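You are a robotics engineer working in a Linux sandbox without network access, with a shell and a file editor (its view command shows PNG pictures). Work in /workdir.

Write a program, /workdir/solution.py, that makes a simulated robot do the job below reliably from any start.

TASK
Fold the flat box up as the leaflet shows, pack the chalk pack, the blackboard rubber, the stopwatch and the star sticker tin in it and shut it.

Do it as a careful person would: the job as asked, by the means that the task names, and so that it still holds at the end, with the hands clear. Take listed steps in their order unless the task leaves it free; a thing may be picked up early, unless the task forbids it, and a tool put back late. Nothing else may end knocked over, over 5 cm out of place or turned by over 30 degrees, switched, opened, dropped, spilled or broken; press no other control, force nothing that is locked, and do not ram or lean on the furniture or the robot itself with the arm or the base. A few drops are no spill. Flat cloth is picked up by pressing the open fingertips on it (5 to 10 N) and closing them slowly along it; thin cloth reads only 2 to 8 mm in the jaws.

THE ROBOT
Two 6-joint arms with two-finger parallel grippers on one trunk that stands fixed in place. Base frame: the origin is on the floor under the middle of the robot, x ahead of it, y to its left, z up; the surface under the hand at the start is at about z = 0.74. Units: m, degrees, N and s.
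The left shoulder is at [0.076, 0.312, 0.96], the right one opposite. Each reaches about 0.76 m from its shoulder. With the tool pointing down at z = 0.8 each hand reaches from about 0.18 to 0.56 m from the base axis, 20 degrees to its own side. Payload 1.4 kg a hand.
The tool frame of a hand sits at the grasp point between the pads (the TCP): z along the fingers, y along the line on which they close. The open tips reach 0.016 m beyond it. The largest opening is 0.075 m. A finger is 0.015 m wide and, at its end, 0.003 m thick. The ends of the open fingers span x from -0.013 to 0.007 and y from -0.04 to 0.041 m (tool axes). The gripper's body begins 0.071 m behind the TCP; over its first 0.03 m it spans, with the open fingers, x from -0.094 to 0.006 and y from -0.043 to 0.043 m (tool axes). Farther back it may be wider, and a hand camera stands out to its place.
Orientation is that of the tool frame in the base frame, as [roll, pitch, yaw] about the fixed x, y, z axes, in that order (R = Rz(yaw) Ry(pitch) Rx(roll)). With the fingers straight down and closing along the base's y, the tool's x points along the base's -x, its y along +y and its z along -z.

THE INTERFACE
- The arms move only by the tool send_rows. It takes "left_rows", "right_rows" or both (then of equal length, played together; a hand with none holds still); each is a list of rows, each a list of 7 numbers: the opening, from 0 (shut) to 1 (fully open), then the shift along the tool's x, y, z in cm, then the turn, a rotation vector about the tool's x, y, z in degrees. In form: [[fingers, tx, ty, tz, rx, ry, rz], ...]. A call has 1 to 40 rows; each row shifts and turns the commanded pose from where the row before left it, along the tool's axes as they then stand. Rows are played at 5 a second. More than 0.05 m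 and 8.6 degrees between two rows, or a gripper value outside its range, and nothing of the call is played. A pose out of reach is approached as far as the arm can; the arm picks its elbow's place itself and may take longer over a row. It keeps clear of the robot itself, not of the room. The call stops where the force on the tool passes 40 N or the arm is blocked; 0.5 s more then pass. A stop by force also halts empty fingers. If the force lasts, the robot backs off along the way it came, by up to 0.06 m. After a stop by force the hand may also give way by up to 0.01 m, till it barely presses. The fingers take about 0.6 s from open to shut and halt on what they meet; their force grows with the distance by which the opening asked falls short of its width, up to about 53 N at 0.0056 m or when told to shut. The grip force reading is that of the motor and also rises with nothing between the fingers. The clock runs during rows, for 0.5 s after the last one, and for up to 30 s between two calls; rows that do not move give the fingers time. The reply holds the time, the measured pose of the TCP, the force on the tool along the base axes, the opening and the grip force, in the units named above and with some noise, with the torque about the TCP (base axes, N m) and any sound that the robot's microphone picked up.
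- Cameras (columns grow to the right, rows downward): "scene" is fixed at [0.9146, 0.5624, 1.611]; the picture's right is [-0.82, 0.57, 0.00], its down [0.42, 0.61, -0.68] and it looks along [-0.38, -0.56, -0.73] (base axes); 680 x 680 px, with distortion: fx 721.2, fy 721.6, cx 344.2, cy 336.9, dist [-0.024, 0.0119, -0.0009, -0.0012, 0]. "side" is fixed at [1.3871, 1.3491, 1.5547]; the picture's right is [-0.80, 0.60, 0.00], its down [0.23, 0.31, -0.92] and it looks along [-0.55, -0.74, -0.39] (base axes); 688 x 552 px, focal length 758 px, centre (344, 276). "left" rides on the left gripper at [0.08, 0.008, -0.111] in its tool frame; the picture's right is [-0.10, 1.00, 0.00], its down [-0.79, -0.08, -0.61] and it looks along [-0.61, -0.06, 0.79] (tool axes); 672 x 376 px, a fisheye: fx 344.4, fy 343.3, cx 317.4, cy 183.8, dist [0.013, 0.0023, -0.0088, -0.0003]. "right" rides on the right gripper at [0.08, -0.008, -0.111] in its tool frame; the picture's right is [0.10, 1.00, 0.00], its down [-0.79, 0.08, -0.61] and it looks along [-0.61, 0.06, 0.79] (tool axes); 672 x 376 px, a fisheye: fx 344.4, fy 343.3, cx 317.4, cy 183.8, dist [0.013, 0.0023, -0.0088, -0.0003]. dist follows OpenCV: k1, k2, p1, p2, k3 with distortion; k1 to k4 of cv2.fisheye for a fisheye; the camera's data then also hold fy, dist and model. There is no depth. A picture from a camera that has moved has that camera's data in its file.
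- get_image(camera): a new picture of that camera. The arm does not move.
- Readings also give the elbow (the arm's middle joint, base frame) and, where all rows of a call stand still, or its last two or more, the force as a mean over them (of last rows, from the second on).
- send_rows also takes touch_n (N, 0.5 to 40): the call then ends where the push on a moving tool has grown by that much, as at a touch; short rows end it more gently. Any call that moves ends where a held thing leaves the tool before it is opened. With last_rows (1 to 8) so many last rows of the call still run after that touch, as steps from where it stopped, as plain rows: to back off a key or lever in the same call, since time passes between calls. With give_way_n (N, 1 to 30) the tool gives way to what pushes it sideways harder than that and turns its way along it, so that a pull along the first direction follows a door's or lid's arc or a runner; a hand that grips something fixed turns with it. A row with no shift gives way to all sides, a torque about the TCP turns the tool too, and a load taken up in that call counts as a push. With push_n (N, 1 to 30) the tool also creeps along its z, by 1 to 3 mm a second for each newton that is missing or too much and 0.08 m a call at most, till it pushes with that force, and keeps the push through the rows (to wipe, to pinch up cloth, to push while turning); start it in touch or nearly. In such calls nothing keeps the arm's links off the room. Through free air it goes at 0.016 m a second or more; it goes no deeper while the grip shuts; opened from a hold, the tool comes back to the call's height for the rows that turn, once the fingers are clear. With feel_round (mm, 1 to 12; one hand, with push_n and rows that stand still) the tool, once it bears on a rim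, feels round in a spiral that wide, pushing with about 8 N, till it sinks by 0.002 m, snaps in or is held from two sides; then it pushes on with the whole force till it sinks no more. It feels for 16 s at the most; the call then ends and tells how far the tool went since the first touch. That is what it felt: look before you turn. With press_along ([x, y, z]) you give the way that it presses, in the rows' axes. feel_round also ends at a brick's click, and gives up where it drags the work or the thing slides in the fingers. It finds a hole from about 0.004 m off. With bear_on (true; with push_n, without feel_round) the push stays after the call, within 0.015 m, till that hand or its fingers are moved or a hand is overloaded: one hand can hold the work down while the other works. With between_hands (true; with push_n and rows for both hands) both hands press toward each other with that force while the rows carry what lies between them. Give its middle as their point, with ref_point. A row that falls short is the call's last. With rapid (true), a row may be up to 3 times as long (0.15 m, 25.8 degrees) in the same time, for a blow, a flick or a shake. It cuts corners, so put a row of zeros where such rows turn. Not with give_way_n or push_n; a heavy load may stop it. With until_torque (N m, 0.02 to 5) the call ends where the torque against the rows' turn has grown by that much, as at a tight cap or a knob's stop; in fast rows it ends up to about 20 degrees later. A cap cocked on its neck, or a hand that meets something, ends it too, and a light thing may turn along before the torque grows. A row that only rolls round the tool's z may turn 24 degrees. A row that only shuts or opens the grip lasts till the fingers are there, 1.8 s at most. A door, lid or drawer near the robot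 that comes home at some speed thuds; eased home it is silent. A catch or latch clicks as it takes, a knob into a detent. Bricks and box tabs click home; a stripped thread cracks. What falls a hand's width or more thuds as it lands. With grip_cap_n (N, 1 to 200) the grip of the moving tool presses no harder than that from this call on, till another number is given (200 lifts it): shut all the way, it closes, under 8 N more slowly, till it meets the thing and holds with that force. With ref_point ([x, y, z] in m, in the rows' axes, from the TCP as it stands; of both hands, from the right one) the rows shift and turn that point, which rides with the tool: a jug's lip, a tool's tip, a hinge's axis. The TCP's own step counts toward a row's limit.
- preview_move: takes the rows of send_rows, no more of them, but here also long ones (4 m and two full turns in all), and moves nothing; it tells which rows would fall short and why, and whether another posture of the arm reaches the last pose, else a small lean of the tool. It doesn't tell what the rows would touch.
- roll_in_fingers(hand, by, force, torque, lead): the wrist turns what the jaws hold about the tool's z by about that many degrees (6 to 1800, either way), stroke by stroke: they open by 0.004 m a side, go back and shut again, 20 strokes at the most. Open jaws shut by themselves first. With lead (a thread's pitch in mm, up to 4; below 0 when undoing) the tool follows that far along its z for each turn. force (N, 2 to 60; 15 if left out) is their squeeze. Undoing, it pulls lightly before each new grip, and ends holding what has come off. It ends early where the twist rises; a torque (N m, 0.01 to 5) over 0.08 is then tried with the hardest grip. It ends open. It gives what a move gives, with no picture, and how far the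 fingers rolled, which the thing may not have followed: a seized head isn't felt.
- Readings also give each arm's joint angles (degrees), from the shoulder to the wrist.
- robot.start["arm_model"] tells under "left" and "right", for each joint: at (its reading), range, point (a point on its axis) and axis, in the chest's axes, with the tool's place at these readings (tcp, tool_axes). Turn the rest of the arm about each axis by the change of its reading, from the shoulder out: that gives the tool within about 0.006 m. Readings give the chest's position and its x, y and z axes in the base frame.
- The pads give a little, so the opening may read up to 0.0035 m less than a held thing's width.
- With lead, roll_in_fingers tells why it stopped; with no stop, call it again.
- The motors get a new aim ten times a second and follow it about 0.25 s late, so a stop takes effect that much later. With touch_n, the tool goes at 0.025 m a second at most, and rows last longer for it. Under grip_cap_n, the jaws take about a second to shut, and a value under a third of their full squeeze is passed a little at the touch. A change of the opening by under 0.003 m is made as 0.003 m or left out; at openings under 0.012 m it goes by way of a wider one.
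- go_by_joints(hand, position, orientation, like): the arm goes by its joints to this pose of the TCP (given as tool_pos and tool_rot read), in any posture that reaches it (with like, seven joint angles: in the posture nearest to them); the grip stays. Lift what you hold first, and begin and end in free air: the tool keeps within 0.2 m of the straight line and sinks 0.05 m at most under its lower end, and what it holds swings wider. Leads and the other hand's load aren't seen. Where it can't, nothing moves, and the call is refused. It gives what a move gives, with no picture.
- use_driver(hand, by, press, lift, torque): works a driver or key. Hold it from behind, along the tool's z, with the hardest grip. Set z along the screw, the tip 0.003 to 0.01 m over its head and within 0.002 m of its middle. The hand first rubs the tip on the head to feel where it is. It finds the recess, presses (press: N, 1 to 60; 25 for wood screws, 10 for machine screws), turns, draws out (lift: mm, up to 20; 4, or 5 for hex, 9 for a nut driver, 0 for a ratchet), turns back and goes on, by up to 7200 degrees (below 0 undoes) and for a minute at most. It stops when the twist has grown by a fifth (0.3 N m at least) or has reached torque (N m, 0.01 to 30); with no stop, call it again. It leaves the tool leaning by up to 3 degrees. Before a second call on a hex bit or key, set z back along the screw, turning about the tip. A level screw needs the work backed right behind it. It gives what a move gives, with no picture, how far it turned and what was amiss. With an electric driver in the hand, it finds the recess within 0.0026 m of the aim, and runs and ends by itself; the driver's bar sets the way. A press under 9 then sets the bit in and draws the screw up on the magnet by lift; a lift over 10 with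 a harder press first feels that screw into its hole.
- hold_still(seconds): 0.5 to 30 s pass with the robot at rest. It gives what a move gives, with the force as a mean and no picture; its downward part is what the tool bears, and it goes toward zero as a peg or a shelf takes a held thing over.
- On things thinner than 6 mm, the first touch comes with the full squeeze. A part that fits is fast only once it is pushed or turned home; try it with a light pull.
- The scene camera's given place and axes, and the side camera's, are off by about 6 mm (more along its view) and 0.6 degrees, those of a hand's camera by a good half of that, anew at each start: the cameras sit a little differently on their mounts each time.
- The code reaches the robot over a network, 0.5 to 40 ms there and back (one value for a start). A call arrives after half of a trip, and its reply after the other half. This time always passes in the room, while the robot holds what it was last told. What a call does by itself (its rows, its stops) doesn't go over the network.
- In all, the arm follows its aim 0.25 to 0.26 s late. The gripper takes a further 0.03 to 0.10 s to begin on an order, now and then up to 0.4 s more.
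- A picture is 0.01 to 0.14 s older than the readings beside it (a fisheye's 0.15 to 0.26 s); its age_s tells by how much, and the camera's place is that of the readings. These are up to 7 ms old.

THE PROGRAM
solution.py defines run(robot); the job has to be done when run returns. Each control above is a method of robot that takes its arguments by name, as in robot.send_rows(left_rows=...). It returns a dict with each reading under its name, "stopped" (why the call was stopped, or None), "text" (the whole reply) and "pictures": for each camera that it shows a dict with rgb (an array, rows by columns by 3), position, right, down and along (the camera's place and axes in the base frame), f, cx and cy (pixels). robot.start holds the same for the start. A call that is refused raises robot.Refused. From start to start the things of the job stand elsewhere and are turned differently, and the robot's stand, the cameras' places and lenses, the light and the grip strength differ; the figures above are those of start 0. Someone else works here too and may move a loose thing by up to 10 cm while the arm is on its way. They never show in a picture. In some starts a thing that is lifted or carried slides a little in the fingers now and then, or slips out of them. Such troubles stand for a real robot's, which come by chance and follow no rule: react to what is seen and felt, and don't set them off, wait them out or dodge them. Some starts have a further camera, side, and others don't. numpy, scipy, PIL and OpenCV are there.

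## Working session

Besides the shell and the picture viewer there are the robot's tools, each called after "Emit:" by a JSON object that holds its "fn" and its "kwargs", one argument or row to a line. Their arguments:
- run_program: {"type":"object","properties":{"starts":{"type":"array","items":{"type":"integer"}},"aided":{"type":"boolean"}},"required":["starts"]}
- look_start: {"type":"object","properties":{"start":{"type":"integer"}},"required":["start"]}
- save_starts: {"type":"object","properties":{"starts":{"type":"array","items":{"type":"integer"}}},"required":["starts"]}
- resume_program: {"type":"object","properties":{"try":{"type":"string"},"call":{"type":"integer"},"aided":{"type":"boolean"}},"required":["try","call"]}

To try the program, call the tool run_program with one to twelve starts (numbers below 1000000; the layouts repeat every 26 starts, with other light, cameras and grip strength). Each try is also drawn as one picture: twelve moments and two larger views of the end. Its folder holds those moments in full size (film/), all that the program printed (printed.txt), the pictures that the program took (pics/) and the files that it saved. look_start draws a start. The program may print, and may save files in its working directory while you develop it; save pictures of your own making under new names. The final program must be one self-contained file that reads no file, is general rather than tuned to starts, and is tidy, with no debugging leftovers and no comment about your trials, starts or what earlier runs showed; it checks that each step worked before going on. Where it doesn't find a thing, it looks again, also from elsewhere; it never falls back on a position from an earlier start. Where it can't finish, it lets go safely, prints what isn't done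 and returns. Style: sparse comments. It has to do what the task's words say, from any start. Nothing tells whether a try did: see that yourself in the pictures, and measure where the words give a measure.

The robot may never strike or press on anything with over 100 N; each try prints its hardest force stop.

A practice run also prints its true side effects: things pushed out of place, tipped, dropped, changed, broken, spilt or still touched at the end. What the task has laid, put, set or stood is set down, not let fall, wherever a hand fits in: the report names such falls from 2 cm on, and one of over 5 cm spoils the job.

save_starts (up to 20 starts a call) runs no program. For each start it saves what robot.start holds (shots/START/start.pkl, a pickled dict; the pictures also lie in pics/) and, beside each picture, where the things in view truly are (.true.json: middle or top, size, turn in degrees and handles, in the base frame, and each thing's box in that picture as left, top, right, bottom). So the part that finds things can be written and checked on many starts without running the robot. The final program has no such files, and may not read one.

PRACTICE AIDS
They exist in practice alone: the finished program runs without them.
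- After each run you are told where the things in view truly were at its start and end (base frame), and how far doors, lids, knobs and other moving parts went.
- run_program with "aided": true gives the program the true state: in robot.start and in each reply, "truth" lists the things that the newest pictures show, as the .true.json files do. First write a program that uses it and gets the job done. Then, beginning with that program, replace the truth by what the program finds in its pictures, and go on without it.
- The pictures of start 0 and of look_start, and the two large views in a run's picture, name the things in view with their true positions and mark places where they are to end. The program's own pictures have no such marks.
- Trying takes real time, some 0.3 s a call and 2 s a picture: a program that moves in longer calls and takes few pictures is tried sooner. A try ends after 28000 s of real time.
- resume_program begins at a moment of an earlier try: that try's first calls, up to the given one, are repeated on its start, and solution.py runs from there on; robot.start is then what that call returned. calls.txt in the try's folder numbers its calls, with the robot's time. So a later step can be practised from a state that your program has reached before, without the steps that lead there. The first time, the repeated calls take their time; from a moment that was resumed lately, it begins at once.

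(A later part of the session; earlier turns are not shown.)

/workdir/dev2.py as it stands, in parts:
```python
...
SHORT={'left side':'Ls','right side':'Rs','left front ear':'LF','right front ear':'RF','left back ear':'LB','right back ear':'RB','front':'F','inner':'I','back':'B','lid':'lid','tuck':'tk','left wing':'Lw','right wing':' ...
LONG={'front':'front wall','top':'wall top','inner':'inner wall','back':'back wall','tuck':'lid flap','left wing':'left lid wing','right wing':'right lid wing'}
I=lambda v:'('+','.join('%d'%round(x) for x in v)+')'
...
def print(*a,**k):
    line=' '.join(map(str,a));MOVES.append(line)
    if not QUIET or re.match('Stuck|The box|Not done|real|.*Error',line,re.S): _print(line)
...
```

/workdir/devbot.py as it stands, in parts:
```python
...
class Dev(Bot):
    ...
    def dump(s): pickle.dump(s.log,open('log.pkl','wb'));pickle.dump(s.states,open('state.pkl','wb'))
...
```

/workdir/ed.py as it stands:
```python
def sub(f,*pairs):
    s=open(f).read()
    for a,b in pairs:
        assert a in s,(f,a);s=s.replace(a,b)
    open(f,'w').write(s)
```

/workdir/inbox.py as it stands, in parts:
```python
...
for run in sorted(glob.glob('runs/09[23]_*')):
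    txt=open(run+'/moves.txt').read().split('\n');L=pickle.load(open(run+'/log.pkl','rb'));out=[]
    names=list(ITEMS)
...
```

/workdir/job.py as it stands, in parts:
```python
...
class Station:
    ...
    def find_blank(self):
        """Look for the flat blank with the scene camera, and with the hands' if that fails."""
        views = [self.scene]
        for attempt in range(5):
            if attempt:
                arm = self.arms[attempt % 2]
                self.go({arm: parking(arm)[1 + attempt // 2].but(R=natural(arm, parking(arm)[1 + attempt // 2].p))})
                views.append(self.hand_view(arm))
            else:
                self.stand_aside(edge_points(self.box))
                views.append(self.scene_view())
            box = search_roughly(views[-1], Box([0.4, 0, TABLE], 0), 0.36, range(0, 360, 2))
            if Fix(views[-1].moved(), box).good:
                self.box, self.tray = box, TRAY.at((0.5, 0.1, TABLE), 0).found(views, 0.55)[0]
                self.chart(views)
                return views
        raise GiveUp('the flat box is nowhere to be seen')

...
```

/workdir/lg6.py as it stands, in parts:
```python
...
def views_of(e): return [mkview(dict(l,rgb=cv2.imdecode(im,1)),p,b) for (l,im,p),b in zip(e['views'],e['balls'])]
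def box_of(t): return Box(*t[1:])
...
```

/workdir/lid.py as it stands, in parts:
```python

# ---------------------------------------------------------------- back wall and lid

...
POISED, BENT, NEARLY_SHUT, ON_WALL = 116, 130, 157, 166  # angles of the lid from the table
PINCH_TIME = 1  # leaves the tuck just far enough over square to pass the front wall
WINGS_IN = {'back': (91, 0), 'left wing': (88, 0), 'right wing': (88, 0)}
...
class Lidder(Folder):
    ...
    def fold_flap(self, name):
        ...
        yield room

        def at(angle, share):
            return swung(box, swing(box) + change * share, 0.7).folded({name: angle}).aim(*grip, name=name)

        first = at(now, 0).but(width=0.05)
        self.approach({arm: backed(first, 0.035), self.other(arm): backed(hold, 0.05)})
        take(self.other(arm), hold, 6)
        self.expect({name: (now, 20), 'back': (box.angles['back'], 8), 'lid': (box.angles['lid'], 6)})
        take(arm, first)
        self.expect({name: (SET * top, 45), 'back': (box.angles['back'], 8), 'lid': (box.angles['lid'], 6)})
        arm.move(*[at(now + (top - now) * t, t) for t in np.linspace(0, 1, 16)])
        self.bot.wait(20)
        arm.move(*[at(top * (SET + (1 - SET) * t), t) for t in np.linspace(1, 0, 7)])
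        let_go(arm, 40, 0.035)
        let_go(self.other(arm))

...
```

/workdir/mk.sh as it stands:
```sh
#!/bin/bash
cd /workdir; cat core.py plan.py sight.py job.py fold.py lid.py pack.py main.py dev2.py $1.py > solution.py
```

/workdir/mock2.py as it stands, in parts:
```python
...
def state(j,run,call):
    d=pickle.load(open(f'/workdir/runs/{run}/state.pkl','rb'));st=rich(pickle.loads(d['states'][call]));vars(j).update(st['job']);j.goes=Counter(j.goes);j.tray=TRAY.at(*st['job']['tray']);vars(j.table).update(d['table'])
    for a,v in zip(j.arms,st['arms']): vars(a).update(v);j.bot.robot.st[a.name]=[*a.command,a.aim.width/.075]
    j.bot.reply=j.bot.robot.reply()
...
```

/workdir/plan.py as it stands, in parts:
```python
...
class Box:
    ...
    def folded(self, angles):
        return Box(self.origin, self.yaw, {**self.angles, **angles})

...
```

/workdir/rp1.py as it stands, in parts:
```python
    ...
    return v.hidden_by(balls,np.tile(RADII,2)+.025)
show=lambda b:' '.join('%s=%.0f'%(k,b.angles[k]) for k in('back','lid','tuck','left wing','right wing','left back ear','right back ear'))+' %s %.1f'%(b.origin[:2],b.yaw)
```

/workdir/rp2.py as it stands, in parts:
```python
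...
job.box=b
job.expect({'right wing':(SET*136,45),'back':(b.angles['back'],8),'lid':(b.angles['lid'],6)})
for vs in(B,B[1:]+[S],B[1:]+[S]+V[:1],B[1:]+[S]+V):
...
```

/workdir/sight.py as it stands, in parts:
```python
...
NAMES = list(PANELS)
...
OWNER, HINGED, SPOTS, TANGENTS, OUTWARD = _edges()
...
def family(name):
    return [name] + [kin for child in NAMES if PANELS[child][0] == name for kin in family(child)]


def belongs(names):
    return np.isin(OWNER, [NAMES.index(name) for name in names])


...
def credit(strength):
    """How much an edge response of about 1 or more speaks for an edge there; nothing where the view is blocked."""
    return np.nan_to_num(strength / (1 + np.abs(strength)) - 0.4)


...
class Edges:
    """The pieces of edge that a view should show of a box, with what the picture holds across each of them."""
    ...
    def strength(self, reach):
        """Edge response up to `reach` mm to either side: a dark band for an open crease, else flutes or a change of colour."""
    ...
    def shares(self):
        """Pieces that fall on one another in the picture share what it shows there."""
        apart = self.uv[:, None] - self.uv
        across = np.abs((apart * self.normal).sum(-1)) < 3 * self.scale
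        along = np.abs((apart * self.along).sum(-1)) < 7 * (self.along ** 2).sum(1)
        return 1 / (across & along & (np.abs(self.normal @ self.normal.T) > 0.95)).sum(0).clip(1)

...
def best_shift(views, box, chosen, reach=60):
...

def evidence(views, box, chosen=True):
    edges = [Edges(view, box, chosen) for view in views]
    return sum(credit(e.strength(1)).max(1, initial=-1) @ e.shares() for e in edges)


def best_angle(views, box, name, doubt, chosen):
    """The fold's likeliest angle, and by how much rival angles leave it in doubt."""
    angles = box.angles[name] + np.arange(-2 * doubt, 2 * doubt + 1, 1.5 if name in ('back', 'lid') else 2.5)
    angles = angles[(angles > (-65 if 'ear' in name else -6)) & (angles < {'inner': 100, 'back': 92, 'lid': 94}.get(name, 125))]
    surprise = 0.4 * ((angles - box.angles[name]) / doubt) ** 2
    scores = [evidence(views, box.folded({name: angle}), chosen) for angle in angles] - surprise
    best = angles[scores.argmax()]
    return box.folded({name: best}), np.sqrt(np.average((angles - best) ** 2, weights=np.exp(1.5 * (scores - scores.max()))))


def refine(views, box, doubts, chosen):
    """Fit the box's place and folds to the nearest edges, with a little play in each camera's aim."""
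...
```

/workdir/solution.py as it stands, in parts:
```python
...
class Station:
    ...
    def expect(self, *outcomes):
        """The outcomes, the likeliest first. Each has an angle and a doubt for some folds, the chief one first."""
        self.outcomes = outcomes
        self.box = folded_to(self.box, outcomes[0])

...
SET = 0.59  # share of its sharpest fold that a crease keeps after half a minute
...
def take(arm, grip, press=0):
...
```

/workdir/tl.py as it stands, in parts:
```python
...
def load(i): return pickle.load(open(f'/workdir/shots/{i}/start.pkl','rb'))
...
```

View /workdir/v/a.png

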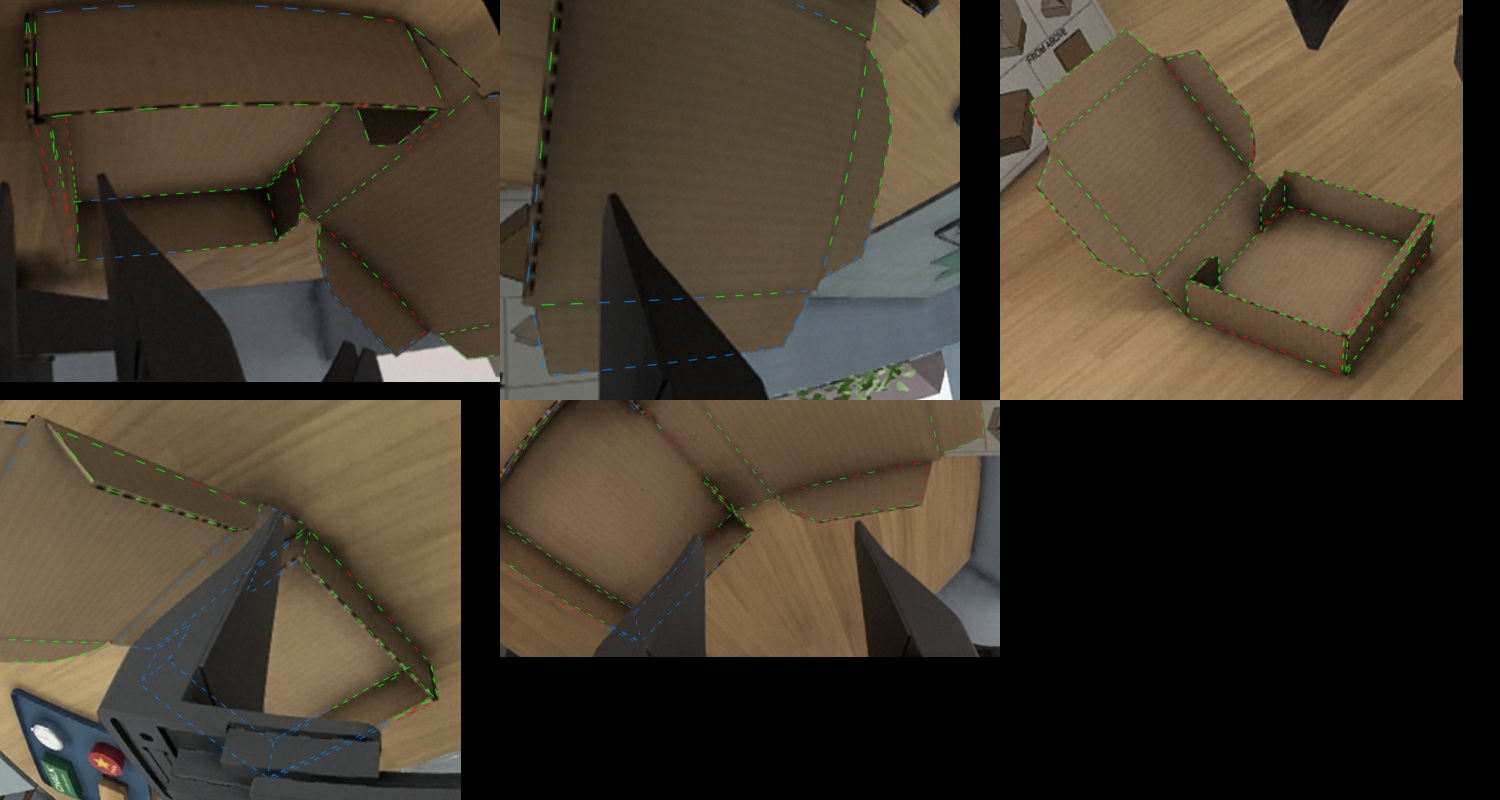

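```bash
cd /workdir && ls -la runs/*/log.pkl | awk '{print $9,$5}' | sed 's/runs\///; s/\/log.pkl//' | tail -50 | tr '\n' ';'; echo; nproc; free -m; for f in lg5 lg6; do echo "== $f"; cat $f.py; done
```

```text
087_start39 68683771;087_start44 51252058;088_start33 17123809;088_start41 68001419;088_start42 77877798;088_start43 57699774;088_start44 70073654;088_start47 30083648;088_start49 57526729;088_start51 67959628;090_start52 66788685;090_start53 92411090;090_start57 67098427;090_start58 66871942;090_start59 97058004;090_start61 37943869;090_start62 76351153;090_start73 59363639;092_start53 64719810;092_start58 59748319;092_start59 72753071;092_start61 79619832;092_start62 74199262;092_start74 57555589;092_start76 64991264;092_start89 72652730;093_start80 75754553;093_start81 65158172;093_start82 55551074;093_start86 63090622;093_start90 57439276;093_start91 63655444;093_start92 56868746;093_start98 59607674;094_start75 60086370;094_start77 72057501;094_start93 79795844;094_start94 61754191;094_start95 77197237;094_start96 133924962;094_start97 61985405;094_start99 104135338;102_start100 63855077;102_start101 65471652;102_start104 67414988;102_start109 76903209;102_start53 71228611;102_start93 60040628;102_start96 75592863;102_start99 64238265;
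2
               total        used        free      shared  buff/cache   available
Mem:            3984         369        3342          13         535        3615
Swap:              0           0           0
== lg5
import sys;run,ns=sys.argv[1],[int(a) for a in sys.argv[2:]];sys.argv=['']
from lg2 import *
src=open('lid.py').read();exec(src[src.index('WINGS_IN ='):src.index('def swung')])
E=entries(run);S=pickle.load(open(f'/workdir/runs/{run}/state.pkl','rb'))['states']
for n in ns:
  for e in {x['n']:x for x in E if max(k for k in S if k<n)<x['n']<=n}.values():
    B=balls_of(pickle.loads(S[n]));vs=views_of(e);vs=[v.hidden_by(*B) for v in vs] if e['n']==n and len(vs)<4 else vs;p=Box(*e['prior'][1:]);T=Box(*e['truth'][1:]);o=f"#{e['n']} v{len(vs)} true {I([T.angles[k] for k in('back','lid','tuck')])}"
    for nm in('SHUT','FLAP_OUT','AJAR','OPEN'):
        f=globals()[nm];b,ev,s,sp=track(vs,p.folded({k:a for k,(a,d) in f.items()}),{k:d for k,(a,d) in f.items() if d});o+=f" {nm}{I([b.angles[k] for k in('back','lid','tuck')])} e{ev:.0f} s{s:.2f}"
    print(o)
== lg6
import sys,pickle,time
exec(''.join(open(f'/workdir/{f}.py').read() for f in('core','plan','sight')))
I=lambda v:'('+','.join('%d'%round(x) for x in v)+')'
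def mkview(l,p,b):
    l=dict(l[0],rgb=cv2.imdecode(l[1],1)) if 0 else l
    v=View(l);v.pose=p
    return v.hidden_by(*b) if b is not None else v
def views_of(e): return [mkview(dict(l,rgb=cv2.imdecode(im,1)),p,b) for (l,im,p),b in zip(e['views'],e['balls'])]
def box_of(t): return Box(*t[1:])
if __name__=='__main__':
    L=pickle.load(open(f'runs/{sys.argv[1]}/log.pkl','rb'));seen=set()
    for e in L:
        if e['n']<int(sys.argv[2]) or e['n'] in seen: continue
        seen.add(e['n']);V=views_of(e);P=box_of(e['prior']);T=box_of(e['truth'])
        for k in {0,len(V)-1}:
            t0=time.time();s,b=search(V[k],P,.25,range(-50,51,2));t1=time.time()
            r=track([V[k]],b,e['doubts']);r2=track([V[k]],b,{'back':15,'lid':12,'tuck':25})
            print(e['n'],len(V),k,'score %.1f'%s,I(T.local(b.origin)[:2]),round(wrap(b.yaw-T.yaw)),'share %.2f %.2f'%(r[2],r2[2]),I([r2[0].angles[a] for a in('back','lid','tuck')]),I([T.angles[a] for a in('back','lid','tuck')]),'%.0fs'%(t1-t0))
```

```bash
cd /workdir && export OMP_NUM_THREADS=1 OPENBLAS_NUM_THREADS=1 && cat > lg7.py <<'E'
"""per-angle evidence of logged looks, split into own / crease / other pieces"""
from lg6 import *
import glob
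cv2.setNumThreads(1)
LONG={'front':'front wall','top':'wall top','inner':'inner wall','back':'back wall','tuck':'lid flap','left wing':'left lid wing','right wing':'right lid wing'}
OUT=[];CUR={}
ba=best_angle
def best_angle(views,box,name,doubt,chosen):
    angles=box.angles[name]+np.arange(-2*doubt,2*doubt+1,1.5 if name in('back','lid') else 2.5)
    angles=angles[(angles>(-65 if 'ear' in name else -6))&(angles<{'inner':100,'back':92,'lid':94}.get(name,125))]
    own=belongs(family(name));crease=(HINGED==NAMES.index(name))&~own;S=[]
    for a in angles:
        s=np.zeros(3)
        for v in views:
            e=Edges(v,box.folded({name:a}),chosen);c=credit(e.strength(1)).max(1,initial=-1)*e.shares()
            s+=[c[m[e.index]].sum() for m in(own,crease,~own&~crease)]
        S.append(s)
    S=np.array(S);sc=S.sum(1)-.4*((angles-box.angles[name])/doubt)**2;best=angles[sc.argmax()]
    if 'flat box '+LONG.get(name,name) in CUR['fresh']: OUT.append(dict(run=CUR['run'],n=CUR['n'],nv=len(views),name=name,doubt=doubt,prior=box.angles[name],true=CUR['T'].angles[name],angles=angles,S=S))
    return box.folded({name:best}),0
t0=time.time()
for f in sorted(glob.glob('runs/10[2]_*/log.pkl')+glob.glob('runs/09[234]_*/log.pkl'))[::-1][int(sys.argv[1])::2]:
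    for e in pickle.load(open(f,'rb')):
        d=e['doubts']
        if not e['truth'] or not any(v>=12 and k not in('back','lid') for k,v in d.items()): continue
        CUR.update(run=f.split('/')[1],n=e['n'],fresh=e['fresh'],T=box_of(e['truth']));views=views_of(e);box=box_of(e['prior'])
        settled=lambda names:~belongs([kin for name in names for kin in family(name)])
        unsure=[n for n in NAMES if n in d]
        box=best_shift(views,box,settled(unsure));aimed,box=refine(views,box,{},settled(unsure))[:2]
        for i,name in enumerate(unsure): box,_=best_angle(aimed,box,name,d[name],settled(unsure[i+1:]))
    pickle.dump(OUT,open(f'v/ang{sys.argv[1]}.pkl','wb'));print(f,len(OUT),round(time.time()-t0),flush=True)
    if time.time()-t0>480: break
E
python lg7.py 0 > v/l0.txt 2>&1 & python lg7.py 1 > v/l1.txt 2>&1; wait; tail -n 3 v/l0.txt v/l1.txt
```

```text
==> v/l0.txt <==
runs/094_start94/log.pkl 443 395
runs/094_start77/log.pkl 502 454
runs/093_start98/log.pkl 555 510

==> v/l1.txt <==
runs/094_start93/log.pkl 425 401
runs/094_start75/log.pkl 479 443
runs/093_start92/log.pkl 531 493
```

```bash
cd /workdir && cat > an7.py <<'E'
import pickle,numpy as np
from collections import defaultdict
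R=pickle.load(open('v/ang0.pkl','rb'))+pickle.load(open('v/ang1.pkl','rb'))
last={}
for r in R: last[r['run'],r['n']]=1
kind=lambda n:n.split()[-1]
for w in((1,1,1),(1,0,1),(1,0,.5),(1,0,0)):
    E=defaultdict(list)
    for r in R:
        if r['name']=='inner' or not r['angles'][0]-3<r['true']<r['angles'][-1]+3: continue
        sc=r['S']@w-.4*((r['angles']-r['prior'])/r['doubt'])**2;b=r['angles'][sc.argmax()]
        sp=np.sqrt(np.average((r['angles']-b)**2,weights=np.exp(1.5*(sc-sc.max()))))
        far=np.abs(r['angles']-r['true'])>15;near=np.abs(r['angles']-r['true'])<6
        m=sc[near].max()-(sc[far].max() if far.any() else -9) if near.any() else 0
        E[kind(r['name'])].append((abs(b-r['true']),sp,max(3,r['doubt']/8),m))
    print(w)
    for k,e in E.items():
        e=np.array(e);print('  %-6s n%3d  bad>12: %2d  bad&sure: %2d  vague %3d  med %.1f  margin p5 %.1f p25 %.1f'%(k,len(e),(e[:,0]>12).sum(),((e[:,0]>12)&(e[:,1]<=e[:,2])).sum(),(e[:,1]>e[:,2]).sum(),np.median(e[:,0]),*np.percentile(e[:,3],[5,25])))
E
python an7.py
```

```text
(1, 1, 1)
  side   n 95  bad>12:  3  bad&sure:  0  vague  33  med 1.9  margin p5 1.5 p25 4.0
  ear    n352  bad>12: 58  bad&sure:  8  vague 207  med 2.9  margin p5 -2.1 p25 0.7
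  front  n 57  bad>12:  2  bad&sure:  0  vague  10  med 0.6  margin p5 1.7 p25 9.0
  lid    n167  bad>12:  8  bad&sure:  8  vague   0  med 2.7  margin p5 8.1 p25 95.7
  wing   n108  bad>12: 10  bad&sure:  0  vague  85  med 7.1  margin p5 -2.1 p25 -0.4
  back   n104  bad>12:  0  bad&sure:  0  vague   9  med 1.6  margin p5 8.6 p25 14.6
  tuck   n 66  bad>12: 11  bad&sure:  1  vague  30  med 2.8  margin p5 -1.3 p25 1.0
(1, 0, 1)
  side   n 95  bad>12:  3  bad&sure:  0  vague  31  med 1.9  margin p5 2.3 p25 5.0
  ear    n352  bad>12: 58  bad&sure:  9  vague 208  med 2.8  margin p5 -2.2 p25 0.8
  front  n 57  bad>12:  2  bad&sure:  1  vague   8  med 0.6  margin p5 1.2 p25 8.4
  lid    n167  bad>12:  8  bad&sure:  8  vague   0  med 2.8  margin p5 11.0 p25 93.1
  wing   n108  bad>12:  1  bad&sure:  0  vague  35  med 0.6  margin p5 1.0 p25 2.9
  back   n104  bad>12:  0  bad&sure:  0  vague  10  med 1.4  margin p5 8.9 p25 13.9
  tuck   n 66  bad>12:  9  bad&sure:  1  vague  26  med 2.9  margin p5 -1.2 p25 1.8
(1, 0, 0.5)
  side   n 95  bad>12:  3  bad&sure:  0  vague  29  med 1.9  margin p5 2.0 p25 5.1
  ear    n352  bad>12: 58  bad&sure:  4  vague 210  med 2.8  margin p5 -1.8 p25 1.0
  front  n 57  bad>12:  1  bad&sure:  0  vague   8  med 0.6  margin p5 4.5 p25 9.2
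  lid    n167  bad>12:  8  bad&sure:  8  vague   0  med 2.8  margin p5 7.8 p25 66.5
  wing   n108  bad>12:  1  bad&sure:  0  vague  33  med 0.6  margin p5 0.8 p25 2.8
  back   n104  bad>12:  1  bad&sure:  0  vague  11  med 1.6  margin p5 7.2 p25 11.0
  tuck   n 66  bad>12:  9  bad&sure:  1  vague  28  med 2.9  margin p5 -1.2 p25 1.4
(1, 0, 0)
  side   n 95  bad>12:  3  bad&sure:  0  vague  25  med 1.8  margin p5 1.6 p25 5.0
  ear    n352  bad>12: 52  bad&sure:  1  vague 220  med 2.9  margin p5 -1.2 p25 0.8
  front  n 57  bad>12:  0  bad&sure:  0  vague   4  med 0.6  margin p5 7.0 p25 9.5
  lid    n167  bad>12:  8  bad&sure:  8  vague   0  med 2.8  margin p5 4.6 p25 35.9
  wing   n108  bad>12:  1  bad&sure:  0  vague  34  med 0.6  margin p5 0.6 p25 2.7
  back   n104  bad>12:  1  bad&sure:  0  vague  23  med 1.7  margin p5 2.7 p25 7.7
  tuck   n 66  bad>12:  9  bad&sure:  1  vague  32  med 2.9  margin p5 -1.2 p25 1.1
```

```bash
cd /workdir && cat > an8.py <<'E'
import pickle,numpy as np
from collections import defaultdict
R=pickle.load(open('v/ang0.pkl','rb'))+pickle.load(open('v/ang1.pkl','rb'))
ST={}
def final(r):
    if r['run'] not in ST: ST[r['run']]=set(pickle.load(open(f"runs/{r['run']}/state.pkl",'rb'))['states'])
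    return r['n'] in ST[r['run']]
kind=lambda n:n.split()[-1]
for w in((1,1,1),(1,0,1),(1,0,.5),(1,0,.3),(1,0,.15)):
    E=defaultdict(list);bad=[]
    for r in R:
        if r['name'] in('inner','lid') or not r['angles'][0]-3<r['true']<r['angles'][-1]+3: continue
        sc=r['S']@w-.4*((r['angles']-r['prior'])/r['doubt'])**2;b=r['angles'][sc.argmax()]
        sp=np.sqrt(np.average((r['angles']-b)**2,weights=np.exp(1.5*(sc-sc.max()))))
        sure=sp<=max(3,r['doubt']/8)
        E[kind(r['name'])].append((abs(b-r['true']),sure,final(r)))
        if abs(b-r['true'])>12 and (sure or final(r)): bad.append(f"{r['run'][4:]}#{r['n']} {r['name']} v{r['nv']} p{r['prior']:.0f}±{r['doubt']} got{b:.0f} true{r['true']:.0f} sp{sp:.0f}")
    print(w,' | '.join('%s sure %d/%d bad %d, final bad %d/%d'%(k,e[:,1].sum(),len(e),((e[:,0]>12)*e[:,1]).sum(),((e[:,0]>12)*e[:,2]).sum(),e[:,2].sum()) for k,e in((k,np.array(e)) for k,e in E.items())))
    if w[2]==.3: print(*bad,sep='\n')
E
python an8.py
```

```text
(1, 1, 1) side sure 62/95 bad 0, final bad 2/71 | ear sure 145/352 bad 8, final bad 25/239 | front sure 47/57 bad 0, final bad 2/36 | wing sure 23/108 bad 0, final bad 0/31 | back sure 95/104 bad 0, final bad 0/44 | tuck sure 36/66 bad 1, final bad 3/38
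(1, 0, 1) side sure 64/95 bad 0, final bad 2/71 | ear sure 144/352 bad 9, final bad 26/239 | front sure 49/57 bad 1, final bad 2/36 | wing sure 73/108 bad 0, final bad 0/31 | back sure 94/104 bad 0, final bad 0/44 | tuck sure 40/66 bad 1, final bad 3/38
(1, 0, 0.5) side sure 66/95 bad 0, final bad 2/71 | ear sure 142/352 bad 4, final bad 26/239 | front sure 49/57 bad 0, final bad 1/36 | wing sure 75/108 bad 0, final bad 1/31 | back sure 93/104 bad 0, final bad 0/44 | tuck sure 38/66 bad 1, final bad 3/38
(1, 0, 0.3) side sure 65/95 bad 0, final bad 2/71 | ear sure 138/352 bad 0, final bad 26/239 | front sure 50/57 bad 0, final bad 0/36 | wing sure 76/108 bad 0, final bad 1/31 | back sure 89/104 bad 0, final bad 0/44 | tuck sure 37/66 bad 1, final bad 3/38
start99#532 left front ear v3 p83±8 got77 true90 sp6
start93#582 left front ear v4 p83±8 got72 true90 sp5
start93#582 right front ear v4 p83±8 got77 true90 sp5
start109#648 left front ear v4 p83±8 got72 true90 sp3
start109#648 right front ear v4 p83±8 got77 true90 sp4
start101#541 left front ear v5 p83±8 got74 true90 sp3
start101#541 right front ear v5 p83±8 got70 true90 sp6
start99#494 right front ear v3 p83±8 got74 true90 sp7
start99#690 tuck v5 p100±30 got102 true75 sp4
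start99#1125 tuck v3 p104±12 got122 true103 sp7
start99#1125 right wing v3 p72±12 got73 true86 sp6
start96#188 right side v3 p42±22 got73 true45 sp18
start96#799 left front ear v4 p83±8 got77 true90 sp4
start96#1028 tuck v3 p100±30 got95 true80 sp4
start94#538 left front ear v3 p83±8 got72 true90 sp5
start94#538 right front ear v3 p83±8 got74 true90 sp6
start77#633 left front ear v3 p83±8 got74 true90 sp4
start77#633 right front ear v3 p83±8 got72 true90 sp7
start96#193 right side v3 p42±22 got73 true45 sp22
start53#612 left front ear v4 p83±8 got77 true90 sp4
start53#612 right front ear v4 p83±8 got77 true90 sp4
start104#568 left front ear v4 p83±8 got77 true90 sp5
start100#644 left front ear v3 p83±8 got74 true90 sp4
start97#548 left front ear v3 p83±8 got77 true90 sp4
start97#548 right front ear v3 p83±8 got74 true90 sp4
start97#548 left front ear v3 p83±8 got77 true90 sp9
start95#571 left front ear v5 p83±8 got77 true90 sp4
start95#571 right front ear v5 p83±8 got74 true90 sp4
start93#613 left front ear v5 p83±8 got74 true90 sp6
start93#613 right front ear v5 p83±8 got72 true90 sp3
start75#518 left front ear v4 p83±8 got77 true90 sp4
start75#518 right front ear v4 p83±8 got77 true90 sp5
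(1, 0, 0.15) side sure 69/95 bad 0, final bad 2/71 | ear sure 135/352 bad 1, final bad 26/239 | front sure 52/57 bad 0, final bad 0/36 | wing sure 74/108 bad 0, final bad 1/31 | back sure 85/104 bad 0, final bad 0/44 | tuck sure 36/66 bad 1, final bad 3/38
```

```bash
cd /workdir && python - <<'E'
from ed import sub
sub('sight.py',
('''def evidence(views, box, chosen=True):
    edges = [Edges(view, box, chosen) for view in views]
    return sum(credit(e.strength(1)).max(1, initial=-1) @ e.shares() for e in edges)
''','''def evidence(views, box, chosen=True, weights=np.ones(len(OWNER))):
    edges = [Edges(view, box, chosen) for view in views]
    return sum(credit(e.strength(1)).max(1, initial=-1) @ (e.shares() * weights[e.index]) for e in edges)
'''),
('''    scores = [evidence(views, box.folded({name: angle}), chosen) for angle in angles] - surprise
''','''    # What the flap hides counts less than its own edges, and its crease shows at any angle.
    weights = np.where(belongs(family(name)), 1, 0.3 * (HINGED != NAMES.index(name)))
    scores = [evidence(views, box.folded({name: angle}), chosen, weights) for angle in angles] - surprise
'''))
sub('lid.py',
('''        self.expect({name: (now, 20), 'back': (box.angles['back'], 8), 'lid': (box.angles['lid'], 6)})
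        take(arm, first)
        self.expect({name: (SET * top, 45), 'back': (box.angles['back'], 8), 'lid': (box.angles['lid'], 6)})
''','''        lid = {'back': (box.angles['back'], 8), 'lid': (box.angles['lid'], 6)}
        self.expect({name: (now, 45 if self.goes['setback'] else 20), **lid})
        take(arm, first)
        self.expect({name: (SET * top, 45), **lid})
'''))
E
export OMP_NUM_THREADS=1 OPENBLAS_NUM_THREADS=1; python rp2.py | head -6; ./mk.sh x4
```

```text
back=38 lid=8 tuck=0 left wing=0 right wing=0 left back ear=88 right back ear=88 [ 0.382 -0.115] -126.0
back=43 lid=5 tuck=0 left wing=0 right wing=0 left back ear=90 right back ear=90 [ 0.385 -0.115] -125.5 (np.float64(151.55674362679324), np.float64(0.8033175355450237))
0.83 back=44 lid=2 tuck=0 left wing=0 right wing=78 left back ear=91 right back ear=89 [ 0.384 -0.114] -125.2 ['right wing']
0.85 back=45 lid=1 tuck=0 left wing=0 right wing=77 left back ear=91 right back ear=90 [ 0.384 -0.113] -125.4 ['right wing']
0.83 back=43 lid=3 tuck=0 left wing=0 right wing=77 left back ear=91 right back ear=89 [ 0.383 -0.114] -125.4 []
0.84 back=43 lid=3 tuck=0 left wing=0 right wing=77 left back ear=91 right back ear=89 [ 0.384 -0.114] -125.4 []
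```

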